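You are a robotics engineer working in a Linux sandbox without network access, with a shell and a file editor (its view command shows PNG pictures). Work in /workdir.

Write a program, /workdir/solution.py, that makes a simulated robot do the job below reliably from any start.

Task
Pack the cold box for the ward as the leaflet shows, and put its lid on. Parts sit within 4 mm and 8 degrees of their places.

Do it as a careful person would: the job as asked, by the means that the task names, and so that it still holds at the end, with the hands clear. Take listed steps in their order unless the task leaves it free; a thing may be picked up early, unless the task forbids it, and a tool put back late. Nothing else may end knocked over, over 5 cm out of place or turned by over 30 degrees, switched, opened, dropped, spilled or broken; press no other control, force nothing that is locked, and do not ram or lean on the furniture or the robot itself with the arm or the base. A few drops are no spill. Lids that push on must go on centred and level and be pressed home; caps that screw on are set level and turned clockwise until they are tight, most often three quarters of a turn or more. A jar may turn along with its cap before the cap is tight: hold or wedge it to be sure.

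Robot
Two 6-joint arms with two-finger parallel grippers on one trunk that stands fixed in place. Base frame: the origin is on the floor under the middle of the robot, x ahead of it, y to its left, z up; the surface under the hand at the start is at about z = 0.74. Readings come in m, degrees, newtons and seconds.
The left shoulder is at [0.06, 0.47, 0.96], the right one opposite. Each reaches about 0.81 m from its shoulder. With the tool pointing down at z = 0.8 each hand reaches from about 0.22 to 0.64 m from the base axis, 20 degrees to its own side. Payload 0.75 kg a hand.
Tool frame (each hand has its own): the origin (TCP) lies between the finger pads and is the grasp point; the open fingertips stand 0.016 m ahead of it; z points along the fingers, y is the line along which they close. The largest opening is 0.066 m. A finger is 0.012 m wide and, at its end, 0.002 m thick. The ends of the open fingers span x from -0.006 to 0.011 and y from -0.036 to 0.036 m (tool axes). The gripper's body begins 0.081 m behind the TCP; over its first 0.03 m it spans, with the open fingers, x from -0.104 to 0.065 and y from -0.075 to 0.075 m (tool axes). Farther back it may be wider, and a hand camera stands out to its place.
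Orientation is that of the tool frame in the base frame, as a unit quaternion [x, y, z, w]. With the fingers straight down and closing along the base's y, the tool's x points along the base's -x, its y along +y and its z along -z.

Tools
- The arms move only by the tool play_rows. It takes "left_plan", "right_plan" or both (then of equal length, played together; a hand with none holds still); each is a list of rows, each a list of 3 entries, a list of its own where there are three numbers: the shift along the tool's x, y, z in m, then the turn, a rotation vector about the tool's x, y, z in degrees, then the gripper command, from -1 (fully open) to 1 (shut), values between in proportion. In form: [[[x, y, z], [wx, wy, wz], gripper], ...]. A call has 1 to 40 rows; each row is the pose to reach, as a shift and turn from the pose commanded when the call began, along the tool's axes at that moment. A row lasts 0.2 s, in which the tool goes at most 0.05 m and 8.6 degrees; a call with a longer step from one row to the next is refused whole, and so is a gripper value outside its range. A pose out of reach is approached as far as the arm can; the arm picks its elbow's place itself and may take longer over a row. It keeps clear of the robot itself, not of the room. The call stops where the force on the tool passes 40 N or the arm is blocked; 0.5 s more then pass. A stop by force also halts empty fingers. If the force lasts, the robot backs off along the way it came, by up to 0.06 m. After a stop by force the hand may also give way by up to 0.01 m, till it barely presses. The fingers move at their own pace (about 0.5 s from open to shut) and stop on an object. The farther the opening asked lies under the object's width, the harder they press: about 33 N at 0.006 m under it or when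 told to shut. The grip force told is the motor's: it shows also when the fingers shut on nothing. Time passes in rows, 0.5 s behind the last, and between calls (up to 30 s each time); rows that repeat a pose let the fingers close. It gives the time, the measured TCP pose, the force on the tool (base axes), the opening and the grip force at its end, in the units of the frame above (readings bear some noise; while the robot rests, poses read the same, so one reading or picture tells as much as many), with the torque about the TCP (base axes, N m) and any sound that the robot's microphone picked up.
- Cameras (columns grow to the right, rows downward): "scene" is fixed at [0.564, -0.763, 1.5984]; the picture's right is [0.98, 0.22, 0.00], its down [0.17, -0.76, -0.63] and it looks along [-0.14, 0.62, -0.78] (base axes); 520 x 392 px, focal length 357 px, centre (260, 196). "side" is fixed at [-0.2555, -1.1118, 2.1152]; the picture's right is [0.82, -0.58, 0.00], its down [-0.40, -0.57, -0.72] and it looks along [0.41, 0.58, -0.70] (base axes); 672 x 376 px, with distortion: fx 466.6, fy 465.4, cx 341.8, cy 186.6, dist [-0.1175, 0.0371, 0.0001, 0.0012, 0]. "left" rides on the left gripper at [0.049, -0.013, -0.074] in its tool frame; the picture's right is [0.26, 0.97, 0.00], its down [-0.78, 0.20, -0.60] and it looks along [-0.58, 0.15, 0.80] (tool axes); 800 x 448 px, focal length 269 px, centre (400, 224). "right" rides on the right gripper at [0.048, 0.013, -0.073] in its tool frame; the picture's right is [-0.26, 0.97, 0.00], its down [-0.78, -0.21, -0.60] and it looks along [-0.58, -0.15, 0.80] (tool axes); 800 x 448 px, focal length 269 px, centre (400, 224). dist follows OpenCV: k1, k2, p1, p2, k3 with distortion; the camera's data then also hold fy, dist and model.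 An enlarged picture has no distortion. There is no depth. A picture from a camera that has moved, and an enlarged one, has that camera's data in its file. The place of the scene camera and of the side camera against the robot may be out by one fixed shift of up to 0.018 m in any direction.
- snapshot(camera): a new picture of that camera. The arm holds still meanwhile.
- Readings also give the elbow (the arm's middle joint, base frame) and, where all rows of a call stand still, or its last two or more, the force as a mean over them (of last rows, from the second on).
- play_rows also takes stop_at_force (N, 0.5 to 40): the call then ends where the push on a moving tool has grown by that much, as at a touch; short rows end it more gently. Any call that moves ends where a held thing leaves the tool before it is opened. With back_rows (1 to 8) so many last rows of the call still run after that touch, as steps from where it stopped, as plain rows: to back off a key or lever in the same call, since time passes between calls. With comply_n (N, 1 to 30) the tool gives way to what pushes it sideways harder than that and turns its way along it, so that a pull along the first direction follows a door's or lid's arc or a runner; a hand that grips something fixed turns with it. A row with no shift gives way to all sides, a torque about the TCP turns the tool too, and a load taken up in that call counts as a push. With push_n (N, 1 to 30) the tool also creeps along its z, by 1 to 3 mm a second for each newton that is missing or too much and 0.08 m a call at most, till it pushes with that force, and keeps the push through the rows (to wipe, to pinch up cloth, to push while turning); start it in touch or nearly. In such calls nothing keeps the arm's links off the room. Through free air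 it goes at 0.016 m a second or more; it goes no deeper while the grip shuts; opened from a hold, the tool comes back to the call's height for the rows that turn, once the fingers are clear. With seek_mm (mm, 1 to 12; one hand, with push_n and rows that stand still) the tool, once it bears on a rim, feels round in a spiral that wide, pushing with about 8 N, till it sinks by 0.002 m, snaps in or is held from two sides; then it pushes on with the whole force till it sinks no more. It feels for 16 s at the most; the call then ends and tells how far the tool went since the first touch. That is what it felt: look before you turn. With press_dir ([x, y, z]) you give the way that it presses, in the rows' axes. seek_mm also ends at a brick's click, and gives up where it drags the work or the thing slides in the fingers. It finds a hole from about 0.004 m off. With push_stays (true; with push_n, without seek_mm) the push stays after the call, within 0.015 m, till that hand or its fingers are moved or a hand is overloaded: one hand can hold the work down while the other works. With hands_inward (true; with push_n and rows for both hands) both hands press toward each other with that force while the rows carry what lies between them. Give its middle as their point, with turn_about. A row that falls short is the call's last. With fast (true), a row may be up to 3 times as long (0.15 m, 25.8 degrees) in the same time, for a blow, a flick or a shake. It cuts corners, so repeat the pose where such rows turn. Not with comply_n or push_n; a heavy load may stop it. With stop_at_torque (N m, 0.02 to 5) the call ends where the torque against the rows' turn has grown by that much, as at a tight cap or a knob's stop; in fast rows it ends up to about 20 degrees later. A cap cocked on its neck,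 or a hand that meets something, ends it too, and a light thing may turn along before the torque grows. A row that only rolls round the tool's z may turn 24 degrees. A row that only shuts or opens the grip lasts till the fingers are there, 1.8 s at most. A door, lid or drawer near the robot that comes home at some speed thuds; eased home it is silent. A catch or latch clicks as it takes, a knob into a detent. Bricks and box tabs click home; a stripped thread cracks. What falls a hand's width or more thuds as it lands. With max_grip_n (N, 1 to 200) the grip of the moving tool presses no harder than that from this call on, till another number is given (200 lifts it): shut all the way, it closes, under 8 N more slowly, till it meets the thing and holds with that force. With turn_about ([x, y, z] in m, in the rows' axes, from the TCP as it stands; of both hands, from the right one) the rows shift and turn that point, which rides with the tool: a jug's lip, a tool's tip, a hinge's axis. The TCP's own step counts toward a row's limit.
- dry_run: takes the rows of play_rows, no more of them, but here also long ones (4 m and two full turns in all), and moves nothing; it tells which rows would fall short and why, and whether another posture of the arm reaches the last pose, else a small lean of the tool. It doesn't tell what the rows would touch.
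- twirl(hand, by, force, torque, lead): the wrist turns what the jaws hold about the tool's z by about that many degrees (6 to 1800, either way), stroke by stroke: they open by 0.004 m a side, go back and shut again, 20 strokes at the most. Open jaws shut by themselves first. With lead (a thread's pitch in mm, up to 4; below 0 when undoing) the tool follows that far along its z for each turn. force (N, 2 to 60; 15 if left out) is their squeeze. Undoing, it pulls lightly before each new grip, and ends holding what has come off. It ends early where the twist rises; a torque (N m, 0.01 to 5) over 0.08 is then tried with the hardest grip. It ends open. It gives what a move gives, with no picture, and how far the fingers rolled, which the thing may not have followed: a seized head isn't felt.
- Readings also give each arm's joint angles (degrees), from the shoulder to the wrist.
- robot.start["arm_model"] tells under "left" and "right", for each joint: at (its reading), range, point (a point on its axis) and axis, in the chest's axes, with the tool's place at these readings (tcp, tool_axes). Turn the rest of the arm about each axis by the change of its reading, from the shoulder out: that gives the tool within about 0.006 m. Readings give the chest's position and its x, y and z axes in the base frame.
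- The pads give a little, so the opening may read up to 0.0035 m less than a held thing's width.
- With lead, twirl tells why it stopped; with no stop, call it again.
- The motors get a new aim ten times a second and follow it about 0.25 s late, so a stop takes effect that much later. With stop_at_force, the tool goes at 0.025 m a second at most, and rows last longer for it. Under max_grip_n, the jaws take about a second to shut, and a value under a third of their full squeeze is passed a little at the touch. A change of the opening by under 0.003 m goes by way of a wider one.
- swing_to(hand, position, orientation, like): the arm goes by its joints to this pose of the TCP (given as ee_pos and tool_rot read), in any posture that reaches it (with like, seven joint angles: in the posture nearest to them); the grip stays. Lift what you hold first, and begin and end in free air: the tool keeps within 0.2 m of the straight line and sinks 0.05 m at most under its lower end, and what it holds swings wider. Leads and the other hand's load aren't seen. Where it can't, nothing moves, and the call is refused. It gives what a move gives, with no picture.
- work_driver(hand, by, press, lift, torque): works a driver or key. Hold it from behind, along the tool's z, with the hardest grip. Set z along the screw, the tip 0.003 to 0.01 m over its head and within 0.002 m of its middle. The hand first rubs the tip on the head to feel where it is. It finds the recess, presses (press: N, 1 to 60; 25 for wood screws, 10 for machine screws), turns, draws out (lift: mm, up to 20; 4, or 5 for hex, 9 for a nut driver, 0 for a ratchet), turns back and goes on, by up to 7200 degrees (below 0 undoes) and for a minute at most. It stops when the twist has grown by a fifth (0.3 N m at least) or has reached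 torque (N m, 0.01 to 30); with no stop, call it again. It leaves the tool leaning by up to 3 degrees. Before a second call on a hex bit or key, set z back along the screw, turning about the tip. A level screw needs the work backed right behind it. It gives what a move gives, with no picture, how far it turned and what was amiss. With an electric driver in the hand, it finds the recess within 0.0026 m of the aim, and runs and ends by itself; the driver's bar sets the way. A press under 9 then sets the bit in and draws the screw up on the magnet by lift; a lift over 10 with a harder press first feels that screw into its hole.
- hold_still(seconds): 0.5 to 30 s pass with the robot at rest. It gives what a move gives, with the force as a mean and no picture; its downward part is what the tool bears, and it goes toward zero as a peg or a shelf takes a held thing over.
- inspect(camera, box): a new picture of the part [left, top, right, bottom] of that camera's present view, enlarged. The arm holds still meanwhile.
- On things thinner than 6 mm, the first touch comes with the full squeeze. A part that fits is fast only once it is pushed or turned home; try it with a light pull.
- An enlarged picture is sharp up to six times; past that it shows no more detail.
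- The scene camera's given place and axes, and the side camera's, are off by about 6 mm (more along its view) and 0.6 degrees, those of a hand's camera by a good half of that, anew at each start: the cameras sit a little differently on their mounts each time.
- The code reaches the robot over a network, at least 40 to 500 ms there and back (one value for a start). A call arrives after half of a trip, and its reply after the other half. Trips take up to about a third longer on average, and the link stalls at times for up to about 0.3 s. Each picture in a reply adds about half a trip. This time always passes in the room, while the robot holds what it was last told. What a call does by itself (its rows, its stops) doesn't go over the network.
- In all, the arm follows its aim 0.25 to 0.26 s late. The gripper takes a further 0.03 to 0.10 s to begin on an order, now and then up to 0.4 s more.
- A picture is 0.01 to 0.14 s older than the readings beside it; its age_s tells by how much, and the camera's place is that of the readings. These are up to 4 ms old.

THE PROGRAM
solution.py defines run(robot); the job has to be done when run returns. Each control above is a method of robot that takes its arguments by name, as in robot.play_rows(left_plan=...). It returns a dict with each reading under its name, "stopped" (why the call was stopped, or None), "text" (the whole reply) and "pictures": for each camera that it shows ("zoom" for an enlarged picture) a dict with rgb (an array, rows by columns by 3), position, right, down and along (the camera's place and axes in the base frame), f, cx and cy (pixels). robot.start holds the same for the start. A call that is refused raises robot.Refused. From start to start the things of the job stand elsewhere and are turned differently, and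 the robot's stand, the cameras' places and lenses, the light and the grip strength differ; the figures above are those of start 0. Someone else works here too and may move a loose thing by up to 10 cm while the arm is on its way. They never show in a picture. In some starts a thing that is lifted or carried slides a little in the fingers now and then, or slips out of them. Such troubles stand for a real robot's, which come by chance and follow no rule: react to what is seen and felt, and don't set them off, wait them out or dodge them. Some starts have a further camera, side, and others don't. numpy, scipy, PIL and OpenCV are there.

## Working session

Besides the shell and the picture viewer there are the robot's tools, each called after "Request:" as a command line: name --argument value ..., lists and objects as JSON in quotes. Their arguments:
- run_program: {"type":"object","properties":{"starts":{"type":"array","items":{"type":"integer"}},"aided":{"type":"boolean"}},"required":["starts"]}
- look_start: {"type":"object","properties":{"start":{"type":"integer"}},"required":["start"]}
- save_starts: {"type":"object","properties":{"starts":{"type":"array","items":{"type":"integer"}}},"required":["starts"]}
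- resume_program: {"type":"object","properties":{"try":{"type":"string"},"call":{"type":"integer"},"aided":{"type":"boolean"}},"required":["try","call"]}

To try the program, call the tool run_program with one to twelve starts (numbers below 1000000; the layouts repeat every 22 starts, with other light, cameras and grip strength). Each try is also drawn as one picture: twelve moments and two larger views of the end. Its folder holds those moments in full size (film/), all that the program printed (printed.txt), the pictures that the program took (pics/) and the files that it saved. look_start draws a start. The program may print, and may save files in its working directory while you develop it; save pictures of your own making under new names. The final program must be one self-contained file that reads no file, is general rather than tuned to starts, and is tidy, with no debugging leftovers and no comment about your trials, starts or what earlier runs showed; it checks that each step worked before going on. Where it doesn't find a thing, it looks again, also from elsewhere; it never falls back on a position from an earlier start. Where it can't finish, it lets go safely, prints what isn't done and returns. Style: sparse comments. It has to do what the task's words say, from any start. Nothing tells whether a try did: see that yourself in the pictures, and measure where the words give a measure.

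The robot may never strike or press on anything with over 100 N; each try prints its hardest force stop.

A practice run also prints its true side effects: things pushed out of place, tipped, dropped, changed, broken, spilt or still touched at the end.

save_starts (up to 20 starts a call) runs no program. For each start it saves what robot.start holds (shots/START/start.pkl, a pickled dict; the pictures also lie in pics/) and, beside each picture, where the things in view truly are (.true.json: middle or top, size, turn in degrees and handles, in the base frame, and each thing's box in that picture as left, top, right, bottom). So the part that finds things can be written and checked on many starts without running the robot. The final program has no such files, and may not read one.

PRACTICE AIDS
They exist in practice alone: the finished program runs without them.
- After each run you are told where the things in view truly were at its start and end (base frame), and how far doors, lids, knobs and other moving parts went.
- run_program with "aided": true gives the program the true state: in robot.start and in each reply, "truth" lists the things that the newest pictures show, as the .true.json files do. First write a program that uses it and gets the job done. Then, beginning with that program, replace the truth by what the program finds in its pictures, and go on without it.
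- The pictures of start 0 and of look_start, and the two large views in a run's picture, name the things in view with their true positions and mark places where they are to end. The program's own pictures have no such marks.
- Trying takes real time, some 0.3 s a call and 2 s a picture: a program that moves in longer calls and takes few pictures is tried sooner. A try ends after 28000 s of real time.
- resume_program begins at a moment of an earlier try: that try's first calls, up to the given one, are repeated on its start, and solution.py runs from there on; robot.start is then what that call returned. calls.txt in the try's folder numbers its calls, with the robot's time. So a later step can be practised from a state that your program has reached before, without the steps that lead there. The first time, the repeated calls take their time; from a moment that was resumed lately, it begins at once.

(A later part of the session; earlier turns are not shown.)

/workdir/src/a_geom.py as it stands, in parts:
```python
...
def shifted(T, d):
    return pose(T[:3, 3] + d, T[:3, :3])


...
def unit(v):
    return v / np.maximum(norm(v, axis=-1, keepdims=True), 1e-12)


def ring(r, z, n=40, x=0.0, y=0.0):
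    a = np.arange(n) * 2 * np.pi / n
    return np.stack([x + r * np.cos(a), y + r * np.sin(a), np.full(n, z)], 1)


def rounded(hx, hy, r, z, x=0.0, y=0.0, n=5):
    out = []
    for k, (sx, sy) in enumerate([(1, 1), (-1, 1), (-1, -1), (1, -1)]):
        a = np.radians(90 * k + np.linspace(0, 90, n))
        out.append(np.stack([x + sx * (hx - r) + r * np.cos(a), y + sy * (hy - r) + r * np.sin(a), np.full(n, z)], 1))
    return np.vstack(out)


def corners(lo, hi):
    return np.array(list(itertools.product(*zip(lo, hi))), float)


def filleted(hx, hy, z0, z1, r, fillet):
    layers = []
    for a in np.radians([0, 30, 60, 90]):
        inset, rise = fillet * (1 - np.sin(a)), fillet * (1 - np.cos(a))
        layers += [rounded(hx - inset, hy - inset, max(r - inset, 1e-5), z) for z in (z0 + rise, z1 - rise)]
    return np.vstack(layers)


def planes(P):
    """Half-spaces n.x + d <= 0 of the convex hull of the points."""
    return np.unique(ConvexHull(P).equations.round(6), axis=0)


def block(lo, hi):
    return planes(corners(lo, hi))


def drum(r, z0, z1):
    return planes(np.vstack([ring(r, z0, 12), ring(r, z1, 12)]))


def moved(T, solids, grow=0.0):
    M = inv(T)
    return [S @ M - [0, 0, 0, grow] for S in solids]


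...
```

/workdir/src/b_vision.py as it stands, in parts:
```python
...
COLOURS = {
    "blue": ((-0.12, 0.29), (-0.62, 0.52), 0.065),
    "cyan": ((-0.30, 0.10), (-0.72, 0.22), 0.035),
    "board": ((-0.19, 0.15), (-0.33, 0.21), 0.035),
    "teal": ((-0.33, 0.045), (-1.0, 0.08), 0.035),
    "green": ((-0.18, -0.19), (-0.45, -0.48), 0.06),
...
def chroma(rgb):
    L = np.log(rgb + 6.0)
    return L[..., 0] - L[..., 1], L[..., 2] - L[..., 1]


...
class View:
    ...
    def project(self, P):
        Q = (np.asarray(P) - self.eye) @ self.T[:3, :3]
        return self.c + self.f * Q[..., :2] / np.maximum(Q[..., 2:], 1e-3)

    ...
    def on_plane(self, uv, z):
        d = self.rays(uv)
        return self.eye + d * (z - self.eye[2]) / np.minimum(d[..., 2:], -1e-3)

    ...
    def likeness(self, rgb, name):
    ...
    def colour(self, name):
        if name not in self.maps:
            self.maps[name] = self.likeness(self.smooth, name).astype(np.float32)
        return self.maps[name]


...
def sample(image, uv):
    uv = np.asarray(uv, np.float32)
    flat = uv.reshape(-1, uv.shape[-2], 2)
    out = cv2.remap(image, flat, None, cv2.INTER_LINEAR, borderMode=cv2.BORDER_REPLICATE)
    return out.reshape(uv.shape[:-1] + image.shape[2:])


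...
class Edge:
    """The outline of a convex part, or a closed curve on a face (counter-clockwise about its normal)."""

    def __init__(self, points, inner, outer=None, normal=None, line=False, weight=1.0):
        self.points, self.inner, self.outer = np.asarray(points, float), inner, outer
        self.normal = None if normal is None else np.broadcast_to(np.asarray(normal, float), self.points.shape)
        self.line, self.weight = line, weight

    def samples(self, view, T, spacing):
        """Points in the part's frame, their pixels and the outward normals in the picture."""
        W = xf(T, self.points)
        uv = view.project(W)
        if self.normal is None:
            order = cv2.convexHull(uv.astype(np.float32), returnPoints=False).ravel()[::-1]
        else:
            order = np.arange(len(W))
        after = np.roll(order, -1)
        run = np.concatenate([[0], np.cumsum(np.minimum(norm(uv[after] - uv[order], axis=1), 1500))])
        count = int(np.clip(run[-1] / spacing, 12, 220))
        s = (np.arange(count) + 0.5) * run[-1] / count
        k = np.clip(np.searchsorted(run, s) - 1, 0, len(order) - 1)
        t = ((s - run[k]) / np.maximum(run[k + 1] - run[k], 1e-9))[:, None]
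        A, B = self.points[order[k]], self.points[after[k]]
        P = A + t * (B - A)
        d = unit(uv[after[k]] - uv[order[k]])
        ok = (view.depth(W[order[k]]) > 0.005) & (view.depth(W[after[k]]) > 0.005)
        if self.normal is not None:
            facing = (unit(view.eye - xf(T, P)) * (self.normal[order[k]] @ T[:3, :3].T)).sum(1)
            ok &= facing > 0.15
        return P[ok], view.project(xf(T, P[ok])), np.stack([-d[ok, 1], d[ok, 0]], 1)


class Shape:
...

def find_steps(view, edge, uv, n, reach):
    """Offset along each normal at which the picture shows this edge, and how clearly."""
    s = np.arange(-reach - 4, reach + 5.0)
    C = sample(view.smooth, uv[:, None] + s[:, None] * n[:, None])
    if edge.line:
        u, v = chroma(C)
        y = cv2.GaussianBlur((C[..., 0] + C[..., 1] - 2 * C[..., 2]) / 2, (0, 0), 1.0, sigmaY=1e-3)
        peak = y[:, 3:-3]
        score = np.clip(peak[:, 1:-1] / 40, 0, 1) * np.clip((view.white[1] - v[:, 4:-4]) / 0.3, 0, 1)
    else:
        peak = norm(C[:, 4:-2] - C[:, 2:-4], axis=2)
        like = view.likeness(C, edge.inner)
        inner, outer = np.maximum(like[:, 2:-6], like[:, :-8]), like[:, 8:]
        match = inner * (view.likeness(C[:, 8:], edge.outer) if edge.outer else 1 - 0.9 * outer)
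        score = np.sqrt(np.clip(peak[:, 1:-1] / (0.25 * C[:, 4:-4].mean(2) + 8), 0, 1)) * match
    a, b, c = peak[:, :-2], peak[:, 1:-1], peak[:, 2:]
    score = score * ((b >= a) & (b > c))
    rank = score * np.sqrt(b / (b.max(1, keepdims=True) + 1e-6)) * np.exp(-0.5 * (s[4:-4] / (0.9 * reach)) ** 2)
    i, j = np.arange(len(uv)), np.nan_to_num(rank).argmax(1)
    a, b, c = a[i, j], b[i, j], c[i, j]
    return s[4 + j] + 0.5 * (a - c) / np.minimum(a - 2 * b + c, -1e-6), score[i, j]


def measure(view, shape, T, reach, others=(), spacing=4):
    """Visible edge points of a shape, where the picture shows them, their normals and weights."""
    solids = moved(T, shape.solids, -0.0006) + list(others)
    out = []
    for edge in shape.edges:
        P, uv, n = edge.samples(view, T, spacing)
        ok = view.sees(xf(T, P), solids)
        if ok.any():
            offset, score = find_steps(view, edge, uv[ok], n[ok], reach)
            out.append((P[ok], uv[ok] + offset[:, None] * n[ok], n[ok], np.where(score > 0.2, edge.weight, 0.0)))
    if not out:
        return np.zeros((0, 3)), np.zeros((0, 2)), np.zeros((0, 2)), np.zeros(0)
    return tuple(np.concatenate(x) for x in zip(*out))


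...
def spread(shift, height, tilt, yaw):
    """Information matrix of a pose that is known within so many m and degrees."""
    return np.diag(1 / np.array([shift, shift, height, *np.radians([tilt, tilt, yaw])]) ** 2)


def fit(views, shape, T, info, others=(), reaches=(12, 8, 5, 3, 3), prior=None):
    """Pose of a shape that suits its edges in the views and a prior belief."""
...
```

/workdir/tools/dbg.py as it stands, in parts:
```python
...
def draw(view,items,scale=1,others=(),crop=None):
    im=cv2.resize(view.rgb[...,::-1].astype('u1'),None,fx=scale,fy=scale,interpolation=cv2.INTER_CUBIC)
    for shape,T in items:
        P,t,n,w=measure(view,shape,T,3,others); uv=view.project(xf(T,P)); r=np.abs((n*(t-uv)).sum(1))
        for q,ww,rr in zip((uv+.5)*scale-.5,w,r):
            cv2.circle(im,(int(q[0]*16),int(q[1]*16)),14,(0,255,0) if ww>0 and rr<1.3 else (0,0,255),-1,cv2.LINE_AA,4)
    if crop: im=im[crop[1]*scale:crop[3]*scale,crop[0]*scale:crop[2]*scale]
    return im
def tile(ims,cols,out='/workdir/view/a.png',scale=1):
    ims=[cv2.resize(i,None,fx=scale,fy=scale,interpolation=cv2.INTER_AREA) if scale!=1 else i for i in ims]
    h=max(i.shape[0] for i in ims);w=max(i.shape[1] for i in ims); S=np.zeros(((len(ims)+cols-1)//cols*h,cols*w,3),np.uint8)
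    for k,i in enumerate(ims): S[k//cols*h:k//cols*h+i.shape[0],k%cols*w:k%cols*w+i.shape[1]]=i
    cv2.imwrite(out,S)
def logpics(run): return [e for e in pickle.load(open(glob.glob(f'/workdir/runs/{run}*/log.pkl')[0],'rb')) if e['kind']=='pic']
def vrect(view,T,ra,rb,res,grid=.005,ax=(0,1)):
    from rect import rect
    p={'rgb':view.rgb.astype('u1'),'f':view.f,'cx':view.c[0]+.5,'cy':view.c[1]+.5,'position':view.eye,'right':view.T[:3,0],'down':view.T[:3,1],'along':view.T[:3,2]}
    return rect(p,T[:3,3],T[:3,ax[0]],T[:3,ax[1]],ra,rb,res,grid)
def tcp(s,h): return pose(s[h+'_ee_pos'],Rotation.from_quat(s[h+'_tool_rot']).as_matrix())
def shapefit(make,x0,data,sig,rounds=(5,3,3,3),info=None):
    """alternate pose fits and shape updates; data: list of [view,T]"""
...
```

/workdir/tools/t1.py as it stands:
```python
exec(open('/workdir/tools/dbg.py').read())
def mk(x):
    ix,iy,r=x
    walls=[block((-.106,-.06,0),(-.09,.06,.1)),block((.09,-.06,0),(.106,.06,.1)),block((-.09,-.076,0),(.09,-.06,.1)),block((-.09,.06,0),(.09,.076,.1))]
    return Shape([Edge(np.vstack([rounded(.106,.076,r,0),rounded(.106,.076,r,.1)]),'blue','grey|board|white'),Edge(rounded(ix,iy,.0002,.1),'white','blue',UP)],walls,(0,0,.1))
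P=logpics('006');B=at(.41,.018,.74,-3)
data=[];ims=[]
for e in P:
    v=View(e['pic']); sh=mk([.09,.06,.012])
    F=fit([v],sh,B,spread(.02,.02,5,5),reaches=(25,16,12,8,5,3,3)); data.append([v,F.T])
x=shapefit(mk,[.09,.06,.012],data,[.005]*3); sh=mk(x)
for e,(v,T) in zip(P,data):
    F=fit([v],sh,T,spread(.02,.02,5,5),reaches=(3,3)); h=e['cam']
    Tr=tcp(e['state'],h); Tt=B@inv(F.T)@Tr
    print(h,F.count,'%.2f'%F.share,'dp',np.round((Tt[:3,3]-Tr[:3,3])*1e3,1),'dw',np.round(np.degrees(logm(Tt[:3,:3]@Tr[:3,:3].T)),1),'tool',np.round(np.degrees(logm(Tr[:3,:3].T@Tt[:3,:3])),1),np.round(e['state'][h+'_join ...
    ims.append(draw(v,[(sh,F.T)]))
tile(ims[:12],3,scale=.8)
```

View /workdir/view/a.png

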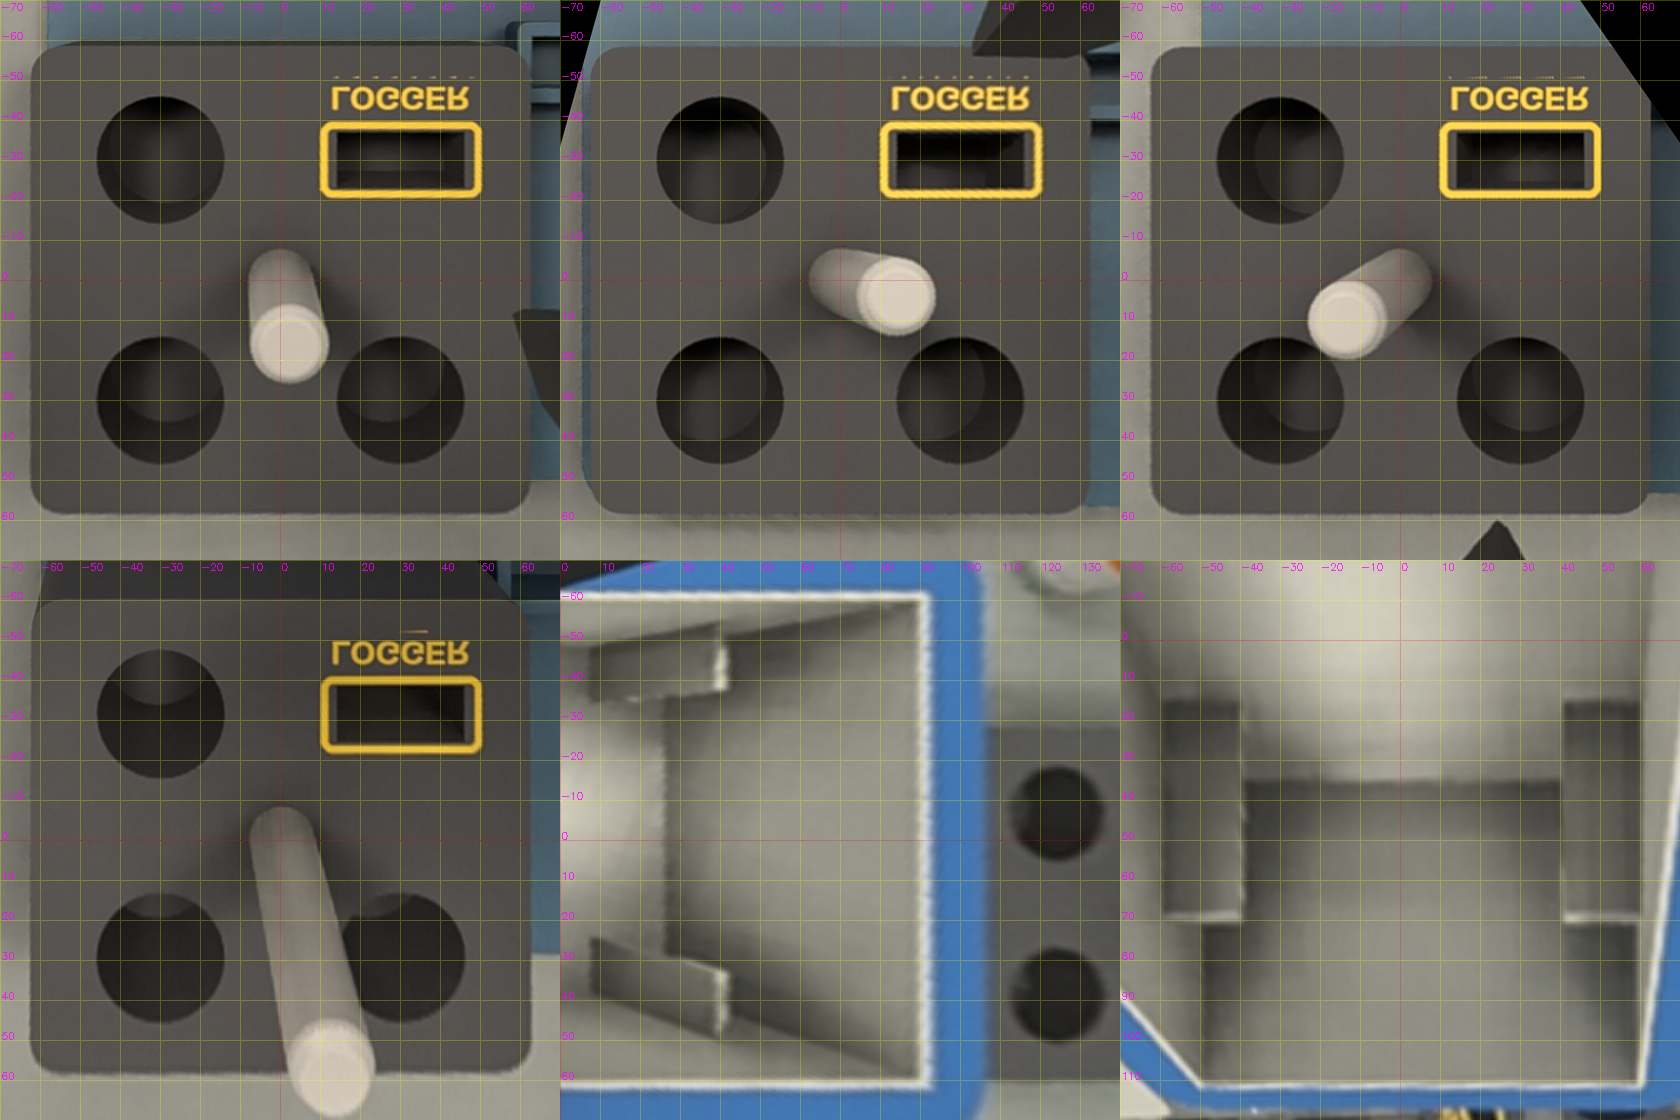

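```bash
cd /workdir; python3 - <<'E'
s=open('src/b_vision.py').read()
a=s.index('def find_steps'); b=s.index('def measure')
s=s[:a]+'''def find_steps(view, edge, uv, n, reach):
    """Offset along each normal at which the picture shows this edge, and how clearly."""
    s = np.arange(-reach - 4, reach + 5.0)
    C = sample(view.smooth, uv[:, None] + s[:, None] * n[:, None])
    u, v = chroma(C)
    if edge.line:
        peak = cv2.GaussianBlur((C[..., 0] + C[..., 1]) / 2 - C[..., 2], (0, 0), 1.2, sigmaY=1e-3)[:, 3:-3]
        strength = np.maximum(peak[:, 1:-1], 0)
        score = np.clip(strength / 30, 0, 1) * np.clip((view.white[1] - v[:, 4:-4]) / 0.3, 0, 1)
    else:
        peak = norm(C[:, 4:-2] - C[:, 2:-4], axis=2)
        like = view.likeness(C, edge.inner)
        inner = np.maximum(like[:, 2:-6], like[:, 1:-7])
        outer = view.likeness(C[:, 7:-1], edge.outer) if edge.outer else 1 - 0.9 * np.minimum(like[:, 8:], like[:, 6:-2])
        strength = peak[:, 1:-1]
        score = np.sqrt(np.clip(strength / (0.25 * C[:, 4:-4].mean(2) + 8), 0, 1)) * inner * outer
        if edge.inner in COLOURS:
            strength = strength * np.hypot(u[:, 5:-3] - u[:, 3:-5], v[:, 5:-3] - v[:, 3:-5])
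        elif edge.outer == edge.inner:
            score = np.clip((C[:, 6:-2, 1] - C[:, 2:-6, 1]) / (0.15 * C[:, 6:-2, 1] + 3), 0, 1) * inner * outer
    a, b, c = peak[:, :-2], peak[:, 1:-1], peak[:, 2:]
    score = score * ((b >= a) & (b > c))
    rank = score * np.sqrt(strength) * np.exp(-0.5 * (s[4:-4] / (0.9 * reach)) ** 2)
    i, j = np.arange(len(uv)), rank.argmax(1)
    a, b, c = a[i, j], b[i, j], c[i, j]
    return s[4 + j] + np.clip(0.5 * (a - c) / np.minimum(a - 2 * b + c, -1e-6), -1, 1), score[i, j]


'''+s[b:]
s=s.replace('''line=False, weight=1.0):''','''line=False, weight=1.0, keep=None):''').replace("self.line, self.weight = line, weight","self.line, self.weight, self.keep = line, weight, keep")
s=s.replace('''        return P[ok], view.project''','''        if self.keep:
            ok &= self.keep(P)
        return P[ok], view.project''')
open('src/b_vision.py','w').write(s)
E
cat > tools/t5.py <<'E'
exec(open('/workdir/tools/dbg.py').read())
def finger_solids(w,grow=0):
    s=w/2; out=[]
    for sg in(1,-1):
        tip=[(x,s+y,.014) for x in(-.001,.0086) for y in(-.0008,.0006)]+[(x,s+y,-.037) for x in(-.021,.018) for y in(.003,.0235)]
        lump=[(.018+.0115*np.cos(a),s+y,-.049+.0115*np.sin(a)) for a in np.arange(8)*np.pi/4 for y in(.004,.0265)]
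        for P in(tip,lump,corners((-.027,s+.003,-.078),(.022,s+.0265,-.036))): out.append(planes(np.array(P)*[1,sg,1])-[0,0,0,grow])
    return out
def V(e):
    h=e['cam']; return View(e['pic'],blockers=[] if h=='scene' else moved(tcp(e['state'],h),finger_solids(e['state'][h+'_grip_width'],.002)))
def radial(P): return unit(P*[1,1,0])
def box(x):
    ix,iy,r=x
    walls=[block((-.106,-.062,0),(-.09,.062,.1)),block((.09,-.062,0),(.106,.062,.1)),block((-.092,-.076,0),(.092,-.06,.1)),block((-.092,.06,0),(.092,.076,.1))]
    return Shape([Edge(np.vstack([rounded(.106,.076,r,0),rounded(.106,.076,r,.1)]),'blue'),Edge(rounded(ix,iy,.0002,.1)[::-1],'blue','grey',UP)],walls,(0,0,.1))
def insert(x):
    h,r,hr,o,fx,fy,fr,pr,ph,fz=x
    E=[Edge(np.vstack([rounded(.0625,.0585,r,0),rounded(.0625,.0585,r,h)]),'foam')]
    E+=[Edge(ring(hr,h,40,a*o,b*o),'foam','foam',UP) for a,b in((1,1),(-1,1),(-1,-1))]
    E+=[Edge(rounded(fx,fy,fr,h+fz,o,-o),'yellow',None,UP,line=True),Edge(np.vstack([ring(pr,h),ring(pr,ph-.0015),ring(pr-.0015,ph)]),'white','foam')]
    return Shape(E,[block((-.06,-.056,0),(.06,.056,h)),drum(pr,h,ph)],(0,0,.04))
def pack(x):
    h,r,f,cr,hx=x
    return Shape([Edge(filleted(hx,.057,0,h,r,f),'cyan'),Edge(np.vstack([ring(cr,h),ring(cr,.073),ring(cr-.001,.074)]),'white','cyan')],[block((-.009,-.056,0),(.009,.056,h)),drum(cr,h,.074)],(0,0,.05))
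def logger(x):
    r,f,hy=x
    return Shape([Edge(filleted(.015,hy,0,.06,r,f),'yellow')],[],(0,0,.04))
def vial(x):
    cr,c0,b0,b1,br=x
    return Shape([Edge(np.vstack([ring(cr,c0),ring(cr,.0573),ring(cr-.0007,.058)]),'orange'),Edge(ring(br,b0),'orange','grey',radial(ring(1,0))),Edge(ring(br,b1)[::-1],'orange','grey',radial(ring(1,0))[::-1])],[drum(cr,.048,.058)],(0,0,.045))
def lid(x):
    z0,z1,r,hx,hy,gx,gy,zc=x
    return Shape([Edge(np.vstack([rounded(.106,.076,r,z0),rounded(.106,.076,r,z1)]),'white'),Edge(np.vstack([corners((-hx,-hy,zc),(hx,hy,.046)),corners((-gx,-gy,z1),(gx,gy,zc))]),'blue')],[block((-.103,-.073,z0),(.103,.073,z1))],(0,0,.03))
if __name__=='__main__':
  P=logpics('007'); Z=[e for i,e in enumerate(P) if i%2==1][:19]; ims=[]
  def go(make,x0,sig,T,idx,show,R=(40,30,20,12,8,5,3)):
    print(make.__name__); data=[]
    for i in idx:
        v=V(Z[i]); F=fit([v],make(np.array(x0)/1e3),T,spread(.03,.02,3,4),reaches=R); data.append([v,F.T])
    x=shapefit(make,np.array(x0)/1e3,data,np.array(sig)/1e3,rounds=(8,5,4,3,3,3),info=spread(.02,.02,3,3))
    for k in show: ims.append(draw(data[k][0],[(make(x),data[k][1])]))
    print([(lambda F:(F.count,round(F.share,2)))(fit([v],make(x),T,spread(.02,.02,3,3),reaches=(3,))) for v,T in data])
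  go(insert,[33,8,16,30,19.2,8.6,3,8,72,.2],[3,3,1,1,1,1,1,1,.01,.3],at(.568,.265,.746,-90),[6,7,8,9],[0,3])
  go(pack,[60,3,3,8.5,10],[2,2,2,1,.3],at(.384,-.458,.74,-21),[3,13,14,15],[1,3])
  go(logger,[2,2,6],[2,2,.3],at(.425,.385,.74,14),[10,11],[0])
  go(vial,[10,54.5,24,32,15.1],[1,2,3,3,.02],at(.476,.387,.74,0),[1,6,8,9,11],[3,4])
  go(lid,[10,24,14,32,8,31,7,42],[5,5,2,3,2,3,2,3],at(.53,-.219,.746,0),[4,16,17,18],[1,3])
  tile(ims,3,scale=.8)
E
time python3 tools/t5.py
```

```text
insert
[30.26  7.89 15.93 30.04 19.24  8.6   2.52  7.9  72.    0.19] rms 0.34
[29.77  7.81 15.92 30.05 19.24  8.6   2.45  7.89 72.    0.2 ] rms 0.20
[29.72  7.8  15.92 30.05 19.24  8.6   2.43  7.89 72.    0.21] rms 0.16
[29.7   7.8  15.92 30.05 19.24  8.6   2.43  7.9  72.    0.22] rms 0.14
[29.69  7.8  15.92 30.05 19.24  8.6   2.43  7.9  72.    0.23] rms 0.14
[29.69  7.8  15.92 30.05 19.24  8.6   2.43  7.9  72.    0.23] rms 0.14
sd [0.12 0.15 0.02 0.02 0.05 0.03 0.22 0.03 0.01 0.09]
[(479, 1.0), (470, 0.99), (472, 0.99), (450, 0.96)]
pack
[58.    4.28  4.47  8.42  9.87] rms 0.58
[57.35  4.84  4.82  8.41  9.91] rms 0.33
[57.    5.1   4.85  8.39  9.92] rms 0.26
[56.8   5.15  4.81  8.39  9.92] rms 0.21
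[56.66  5.14  4.74  8.4   9.9 ] rms 0.21
[56.58  5.16  4.7   8.4   9.89] rms 0.20
sd [0.42 0.28 0.36 0.06 0.07]
[(166, 0.83), (181, 0.9), (163, 0.78), (187, 0.85)]
logger
[2.82 1.5  6.  ] rms 0.50
[2.83 1.77 5.98] rms 0.29
[2.84 2.02 5.97] rms 0.22
[2.86 2.13 5.96] rms 0.18
[2.88 2.16 5.96] rms 0.18
[2.89 2.19 5.96] rms 0.18
sd [0.22 0.36 0.09]
[(111, 1.0), (147, 0.99)]
vialTraceback (most recent call last):
  File "/workdir/tools/t5.py", line 46, in <module>
    go(vial,[10,54.5,24,32,15.1],[1,2,3,3,.02],at(.476,.387,.74,0),[1,6,8,9,11],[3,4])
    ~~^^^^^^^^^^^^^^^^^^^^^^^^^^^^^^^^^^^^^^^^^^^^^^^^^^^^^^^^^^^^^^^^^^^^^^^^^^^^^^^^
  File "/workdir/tools/t5.py", line 40, in go
    x=shapefit(make,np.array(x0)/1e3,data,np.array(sig)/1e3,rounds=(8,5,4,3,3,3),info=spread(.02,.02,3,3))
  File "<string>", line 49, in shapefit
    return _nx.concatenate(arrs, 0, dtype=dtype, casting=casting)
           ~~~~~~~~~~~~~~~^^^^^^^^^^^^^^^^^^^^^^^^^^^^^^^^^^^^^^^
ValueError: need at least one array to concatenate

real	0m1.582s
user	0m1.663s
sys	0m0.108s
```

View /workdir/view/a.png

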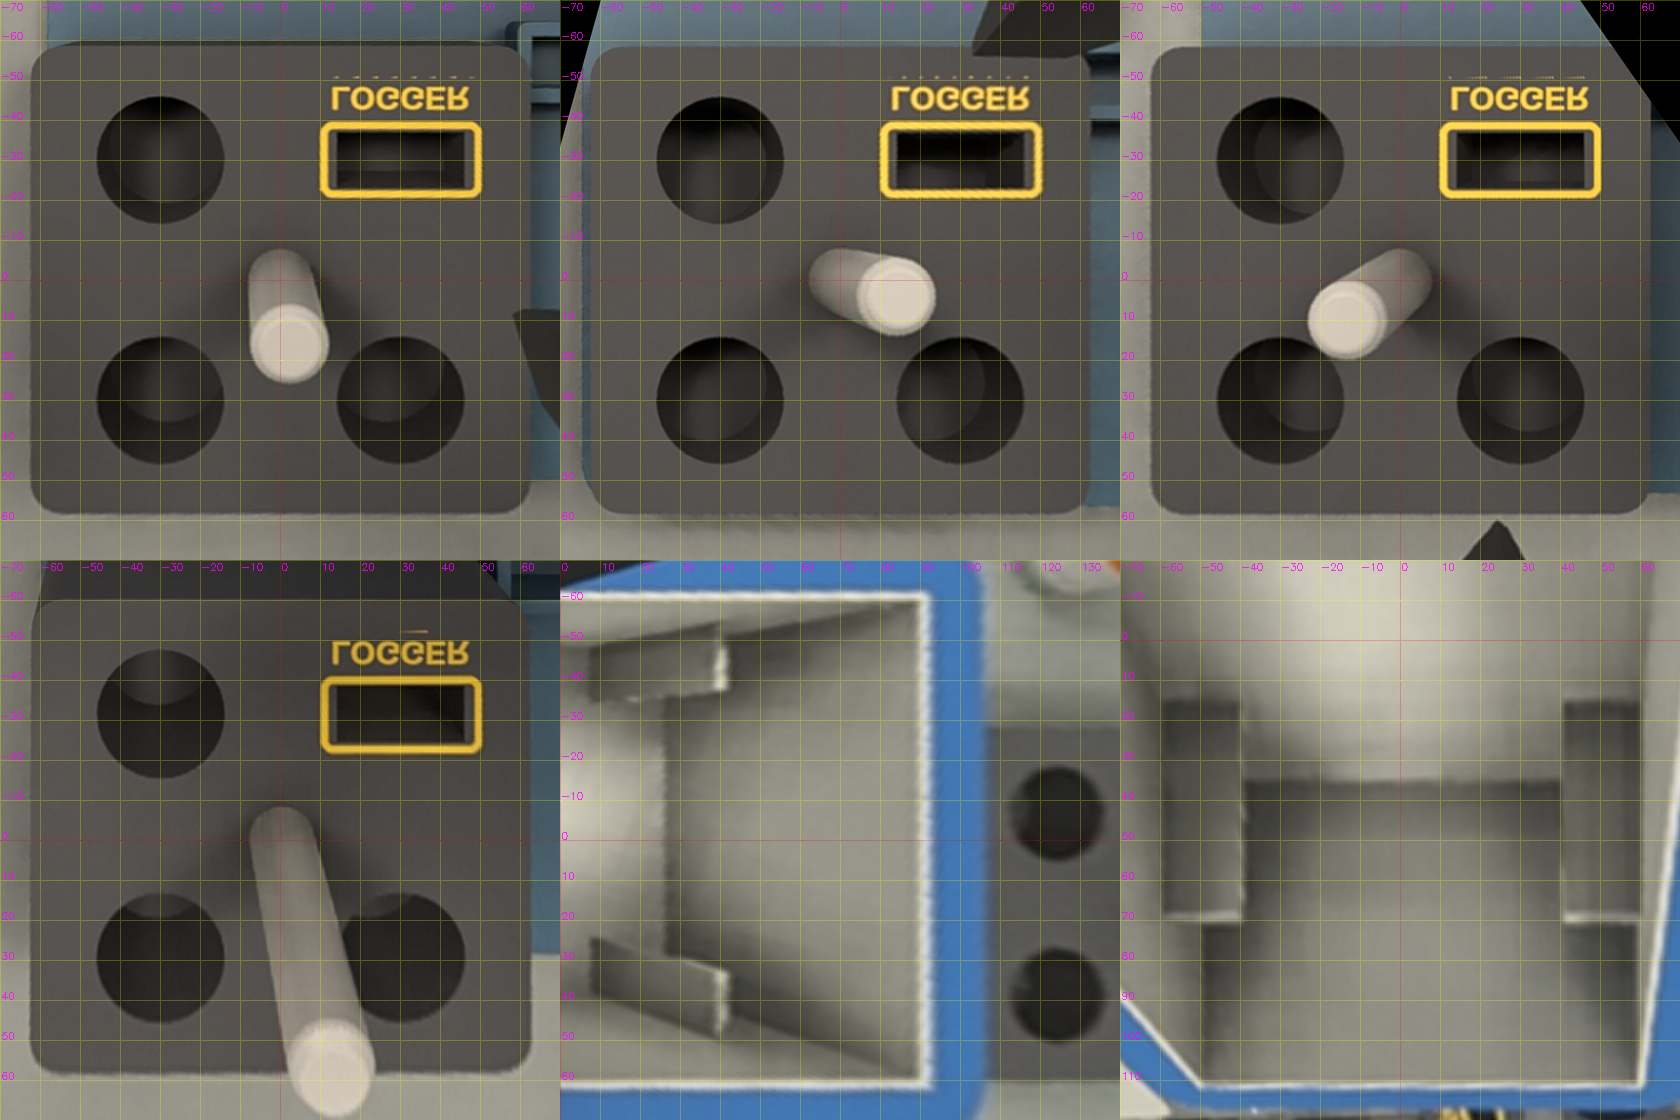

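```bash
cd /workdir; cat > tools/t6.py <<'E'
__name__='x';exec(open('/workdir/tools/t5.py').read())
P=logpics('007'); Z=[e for i,e in enumerate(P) if i%2==1][:19]; ims=[]
cap=lambda x:Shape(vial(x).edges[:1],[],(0,0,.056))
x0=np.array([10,54.5,24,32,15.1])/1e3
data=[]
for i in (1,6,8,9,11):
    v=V(Z[i]); T=at(.476,.387,.74,0)
    m=(v.colour('orange')>.5).astype('u1'); n,l,st,c=cv2.connectedComponentsWithStats(m); u=v.project(xf(T,[0,0,.056]))
    k=1+np.argmin([norm(c[j]-u)+1000*(st[j,4]<300) for j in range(1,n)]); T=shifted(T,v.on_plane(c[k],.74+.056)-xf(T,[0,0,.056]))
    F=fit([v],cap(x0),T,spread(.01,.005,2,1),reaches=(12,8,5,3));data.append([v,F.T])
    if i in(1,11):
        d=v.eye-F.T[:3,3]; ims.append(vrect(v,F.T@rot('z',np.degrees(np.arctan2(d[1],d[0])))@at(.015,0,0),(-.025,.025),(-.005,.075),.00015,.005,ax=(1,2)))
x=shapefit(vial,x0,data,np.array([1,2,3,3,.02])/1e3,rounds=(16,12,8,5,4,3,3,3),info=spread(.02,.02,2,3))
for k in(0,4):
    v,T=data[k]; u=v.project(xf(T,[0,0,.03])).astype(int); ims.append(draw(v,[(vial(x),T)],2,crop=(max(u[0]-100,0),max(u[1]-130,0),u[0]+100,u[1]+130)))
tile(ims,4,'view/b.png'); ims=[]
x0=np.array([10,24,14,32,8,31,7,42])/1e3; data=[]
for i in (4,16,17,18):
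    v=V(Z[i]); F=fit([v],lid(x0),at(.53,-.219,.746,0),spread(.03,.02,3,4),reaches=(40,30,20,12,8,5,3)); data.append([v,F.T])
x=shapefit(lid,x0,data,np.array([5,5,2,3,2,3,2,3])/1e3,rounds=(16,12,8,5,4,3,3,3),info=spread(.02,.02,3,3))
tile([draw(v,[(lid(x),T)]) for v,T in (data[0],data[3])],2)
a=cv2.imread('view/a.png');b=cv2.imread('view/b.png');tile([a,b],1)
E
time python3 tools/t6.py
```

```text
[10.76 55.98 26.28 36.84 15.1 ] rms 1.04
[10.94 55.67 26.62 36.82 15.1 ] rms 0.49
[10.99 55.47 26.52 36.71 15.1 ] rms 0.30
[11.04 55.24 26.28 36.45 15.1 ] rms 0.20
[11.07 55.18 26.18 36.35 15.1 ] rms 0.16
[11.08 55.15 26.13 36.3  15.1 ] rms 0.12
[11.09 55.17 26.12 36.3  15.1 ] rms 0.12
[11.08 55.19 26.18 36.36 15.1 ] rms 0.13
sd [0.16 0.42 0.68 0.64 0.02]
[14.   25.38 15.54 33.23  8.27 31.3   7.65 49.04] rms 0.96
[10.2  17.76 16.79 34.1   8.27 31.42  7.27 40.1 ] rms 0.80
[13.85 20.04 16.31 35.04  8.2  31.8   6.69 47.39] rms 0.56
[11.91 17.23 15.33 35.58  8.21 32.04  6.42 43.44] rms 0.33
[14.   17.41 15.31 35.39  8.14 32.14  6.06 43.98] rms 0.23
[14.5  17.04 15.38 35.34  8.1  31.9   5.9  43.88] rms 0.15
[15.34 17.4  15.23 35.38  8.11 32.06  5.9  44.46] rms 0.14
[15.87 17.71 15.19 35.41  8.12 32.16  5.9  44.77] rms 0.14
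sd [0.89 0.82 0.89 0.17 0.08 0.44 0.16 2.22]
real	0m1.281s
user	0m1.351s
sys	0m0.133s
```

View /workdir/view/a.png

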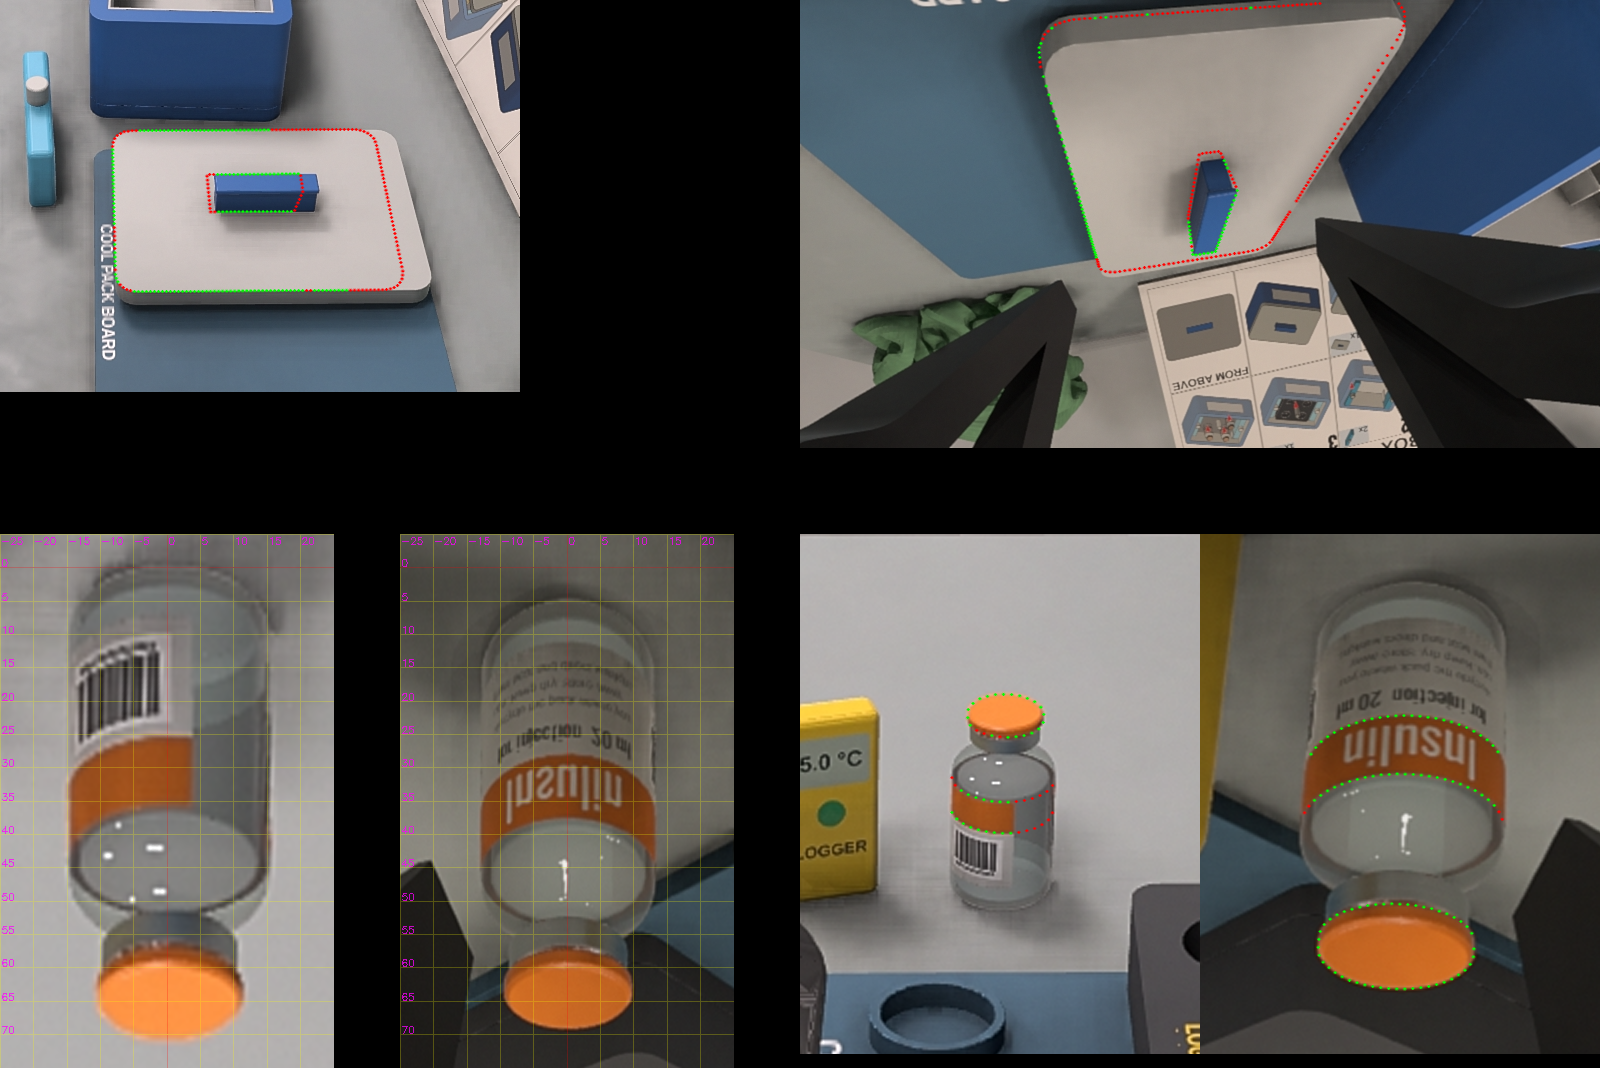

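```bash
cd /workdir; python3 - <<'E'
s=open('src/b_vision.py').read()
a=s.index('    else:\n        peak = norm(C[:, 4:-2]'); b=s.index('    a, b, c = peak[:, :-2]')
s=s[:a]+'''    else:
        peak = norm(C[:, 4:-2] - C[:, 2:-4], axis=2)
        strength = peak[:, 1:-1]
        like = view.likeness(C, edge.inner)
        score = np.maximum(like[:, 2:-6], like[:, 1:-7])
        if edge.outer:
            score = score * view.likeness(C[:, 7:-1], edge.outer)
        elif not edge.shade:
            score = score * (1 - 0.9 * np.minimum(like[:, 8:], like[:, 6:-2]))
        if edge.shade:
            grey = C.mean(2)
            score = score * np.clip(edge.shade * (grey[:, 2:-6] - grey[:, 6:-2]) / (0.1 * grey[:, 4:-4] + 4), 0, 1)
        else:
            score = score * np.sqrt(np.clip(strength / (0.25 * C[:, 4:-4].mean(2) + 8), 0, 1))
        if edge.inner in COLOURS:
            strength = strength * np.hypot(u[:, 5:-3] - u[:, 3:-5], v[:, 5:-3] - v[:, 3:-5])
'''+s[b:]
s=s.replace("line=False, weight=1.0, keep=None):","line=False, shade=0, weight=1.0, keep=None):").replace("self.line, self.weight, self.keep = line, weight, keep","self.line, self.shade, self.weight, self.keep = line, shade, weight, keep")
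open('src/b_vision.py','w').write(s)
s=open('tools/t5.py').read()
s=s.replace("'foam','foam',UP)","'foam','foam',UP,shade=-1)")
s=s.replace("Edge(np.vstack([rounded(.106,.076,r,z0),rounded(.106,.076,r,z1)]),'white')","Edge(rounded(.106,.076,r,z1),'white',None,UP,shade=1),Edge(np.vstack([rounded(.106,.076,r,z0),rounded(.106,.076,r,z1)]),'grey','board')")
s=s.replace("Edge(np.vstack([corners((-hx,-hy,zc),(hx,hy,.046)),corners((-gx,-gy,z1),(gx,gy,zc))]),'blue')],[block((-.103,-.073,z0),(.103,.073,z1))]","Edge(corners((-hx,-hy,zc),(hx,hy,.046)),'blue'),Edge(corners((-gx,-gy,z1),(gx,gy,zc)),'blue',keep=lambda P:P[:,2]<zc-.002)],[block((-.101,-.071,z0),(.101,.071,z1)),block((-hx,-hy,zc),(hx,hy,.046))]")
open('tools/t5.py','w').write(s)
E
cat > tools/t6.py <<'E'
__name__='x';exec(open('/workdir/tools/t5.py').read())
P=logpics('007'); Z=[e for i,e in enumerate(P) if i%2==1][:19]; ims=[]
x0=np.array([10,24,14,35,8,33,6,42])/1e3; data=[]
for i in (4,16,17,18):
    v=V(Z[i]); F=fit([v],lid(x0),at(.53,-.219,.746,0),spread(.03,.02,3,4),reaches=(40,30,20,12,8,5,3)); data.append([v,F.T])
x=shapefit(lid,x0,data,np.array([5,5,2,3,2,3,2,3])/1e3,rounds=(16,12,8,5,4,3,3,3),info=spread(.02,.02,3,3))
tile([draw(v,[(lid(x),T)]) for v,T in (data[0],data[3])],2)
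P=logpics('006');B=at(.41,.018,.74,-3);data=[]
for e in P:
    v=V(e); F=fit([v],box([.092,.062,.014]),B,spread(.02,.02,5,5),reaches=(30,25,16,12,8,5,3,3)); data.append([v,F.T])
x=shapefit(box,[.092,.062,.014],data,[.005]*3); mk=box
print([round(fit([v],box(x),T,spread(.02,.02,3,3),reaches=(3,)).share,2) for v,T in data])
exec(open('tools/t2.py').read().split('\n',1)[1])
E
time python3 tools/t6.py
```

```text
[ 8.75 22.43 14.26 35.57  8.19 34.27  6.38 34.89] rms 0.85
[ 8.56 22.27 14.14 35.53  8.02 34.57  6.55 28.55] rms 0.59
[ 8.72 22.41 14.16 35.5   8.11 34.56  6.53 27.5 ] rms 0.40
[ 8.73 22.43 14.18 35.57  8.07 34.59  6.55 26.82] rms 0.26
[ 8.71 22.4  14.14 35.62  8.07 34.6   6.54 26.69] rms 0.21
[ 8.72 22.4  14.1  35.68  8.11 34.59  6.52 27.03] rms 0.17
[ 8.74 22.42 14.07 35.7   8.13 34.58  6.51 27.27] rms 0.16
[ 8.76 22.45 14.04 35.72  8.15 34.57  6.5  27.45] rms 0.16
sd [0.24 0.2  0.26 0.11 0.07 0.18 0.09 0.45]
[92.07 62.13 13.85] rms 0.24
[92.09 62.17 13.86] rms 0.18
[92.09 62.19 13.86] rms 0.18
[92.09 62.2  13.86] rms 0.18
sd [0.04 0.03 0.11]
[0.99, 0.92, 0.96, 0.77, 0.97, 0.96, 0.98, 0.96, 0.91, 0.98, 1.0, 0.96, 0.97, 1.0, 0.86, 1.0, 1.0, 0.98, 1.0, 0.8, 1.0, 0.85, 1.0, 0.99, 1.0, 1.0]
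left fk err [0.0008 0.1471] mount [ 0.0493 -0.0133 -0.0746]
offs [ 0.2   0.19 -0.17 -1.74  0.78  3.69 -0.    0.    0.   -0.   -4.18  4.72  4.57 -0.38  0.39 -0.01  0.42 -0.47 -0.07  0.    0.   -0.02] 
   rms [0.48 1.41 1.71 0.81 0.25 0.03]
sag [ 0.21  2.55 -1.93 -1.72  0.59  3.68 -0.19  0.32 -0.98 -1.46 -4.35  4.98  1.03 -0.35  0.31 -0.02 -0.44  0.77  0.13 -0.   -0.    0.02] 
   rms [0.59 1.28 1.39 0.77 0.25 0.07]
base [-0.78  6.11 -2.83 -1.5  -0.62  2.52 -0.31  0.5  -1.7  -1.77 -4.7   4.41  1.19 -0.36  0.42 -1.69  3.6  -4.97 17.31 -0.86 -0.88 -1.44] 
   rms [0.71 0.88 1.35 0.72 0.29 0.11]
[[-0.   0.7  0.2 -0.5  0.1  0. ]
 [ 0.9  0.3 -0.5 -0.1  0.3  0.1]
 [-0.1 -0.  -0.3  0.1 -0.2  0. ]
 [-0.7 -1.8 -3.6  2.3 -0.3 -0. ]
 [ 0.1 -1.  -0.2  0.3  0.3  0. ]
 [ 1.2 -0.8  2.5  0.3  0.1  0. ]
 [-1.3  1.4  1.9 -0.6 -0.8  0. ]
 [-1.1 -1.1  0.   0.1 -0.1 -0.4]
 [ 0.8  0.3 -0.4 -0.1  0.4  0. ]]
right fk err [0.0007 0.1915] mount [ 0.0486  0.013  -0.0736]
offs [-0.35  0.54 -0.77 -1.59  3.16  2.15 -0.    0.   -0.   -0.    4.84  3.3  -8.73  0.01  0.37  0.01  1.47  1.7   0.22 -0.    0.    0.06] 
   rms [1.18 1.74 3.53 0.29 0.17 0.08]
sag [ -0.34   3.4   -5.81  -1.51   2.83   2.16  -0.22   1.1   -2.89  -1.78   4.52   2.82 -13.7    0.06   0.31   0.01   0.48   0.19   0.31  -0.     0.     0.02] 
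   rms [1.24 1.69 3.11 0.3  0.19 0.07]
base [ -0.54   4.54  -4.53  -1.09   1.8    2.3   -0.3    0.92  -3.11  -1.64   4.22   3.4   -8.28  -0.02   0.28   0.44   3.95 -11.5   10.77  -0.35  -0.31   0.72] 
   rms [1.24 1.65 3.02 0.28 0.14 0.11]
[[-0.4 -0.5  0.6  0.2 -0.1  0.1]
 [-0.1 -0.5  0.  -0.3  0.2 -0.1]
 [-0.4 -0.7  0.7 -0.2 -0.1 -0. ]
 [ 2.3  3.2  1.8 -0.4 -0.2  0.1]
 [ 0.8  1.  -0.   0.  -0.1 -0.3]
 [ 3.   3.2  4.8 -0.2 -0.1  0.1]
 [-1.6 -3.4 -9.5  0.6  0.3 -0.1]
 [-0.9  0.2 -0.9 -0.3 -0.1  0.1]
 [-0.1 -0.4  0.2 -0.3  0.1 -0.1]]
real	0m10.614s
user	0m10.549s
sys	0m0.260s
```

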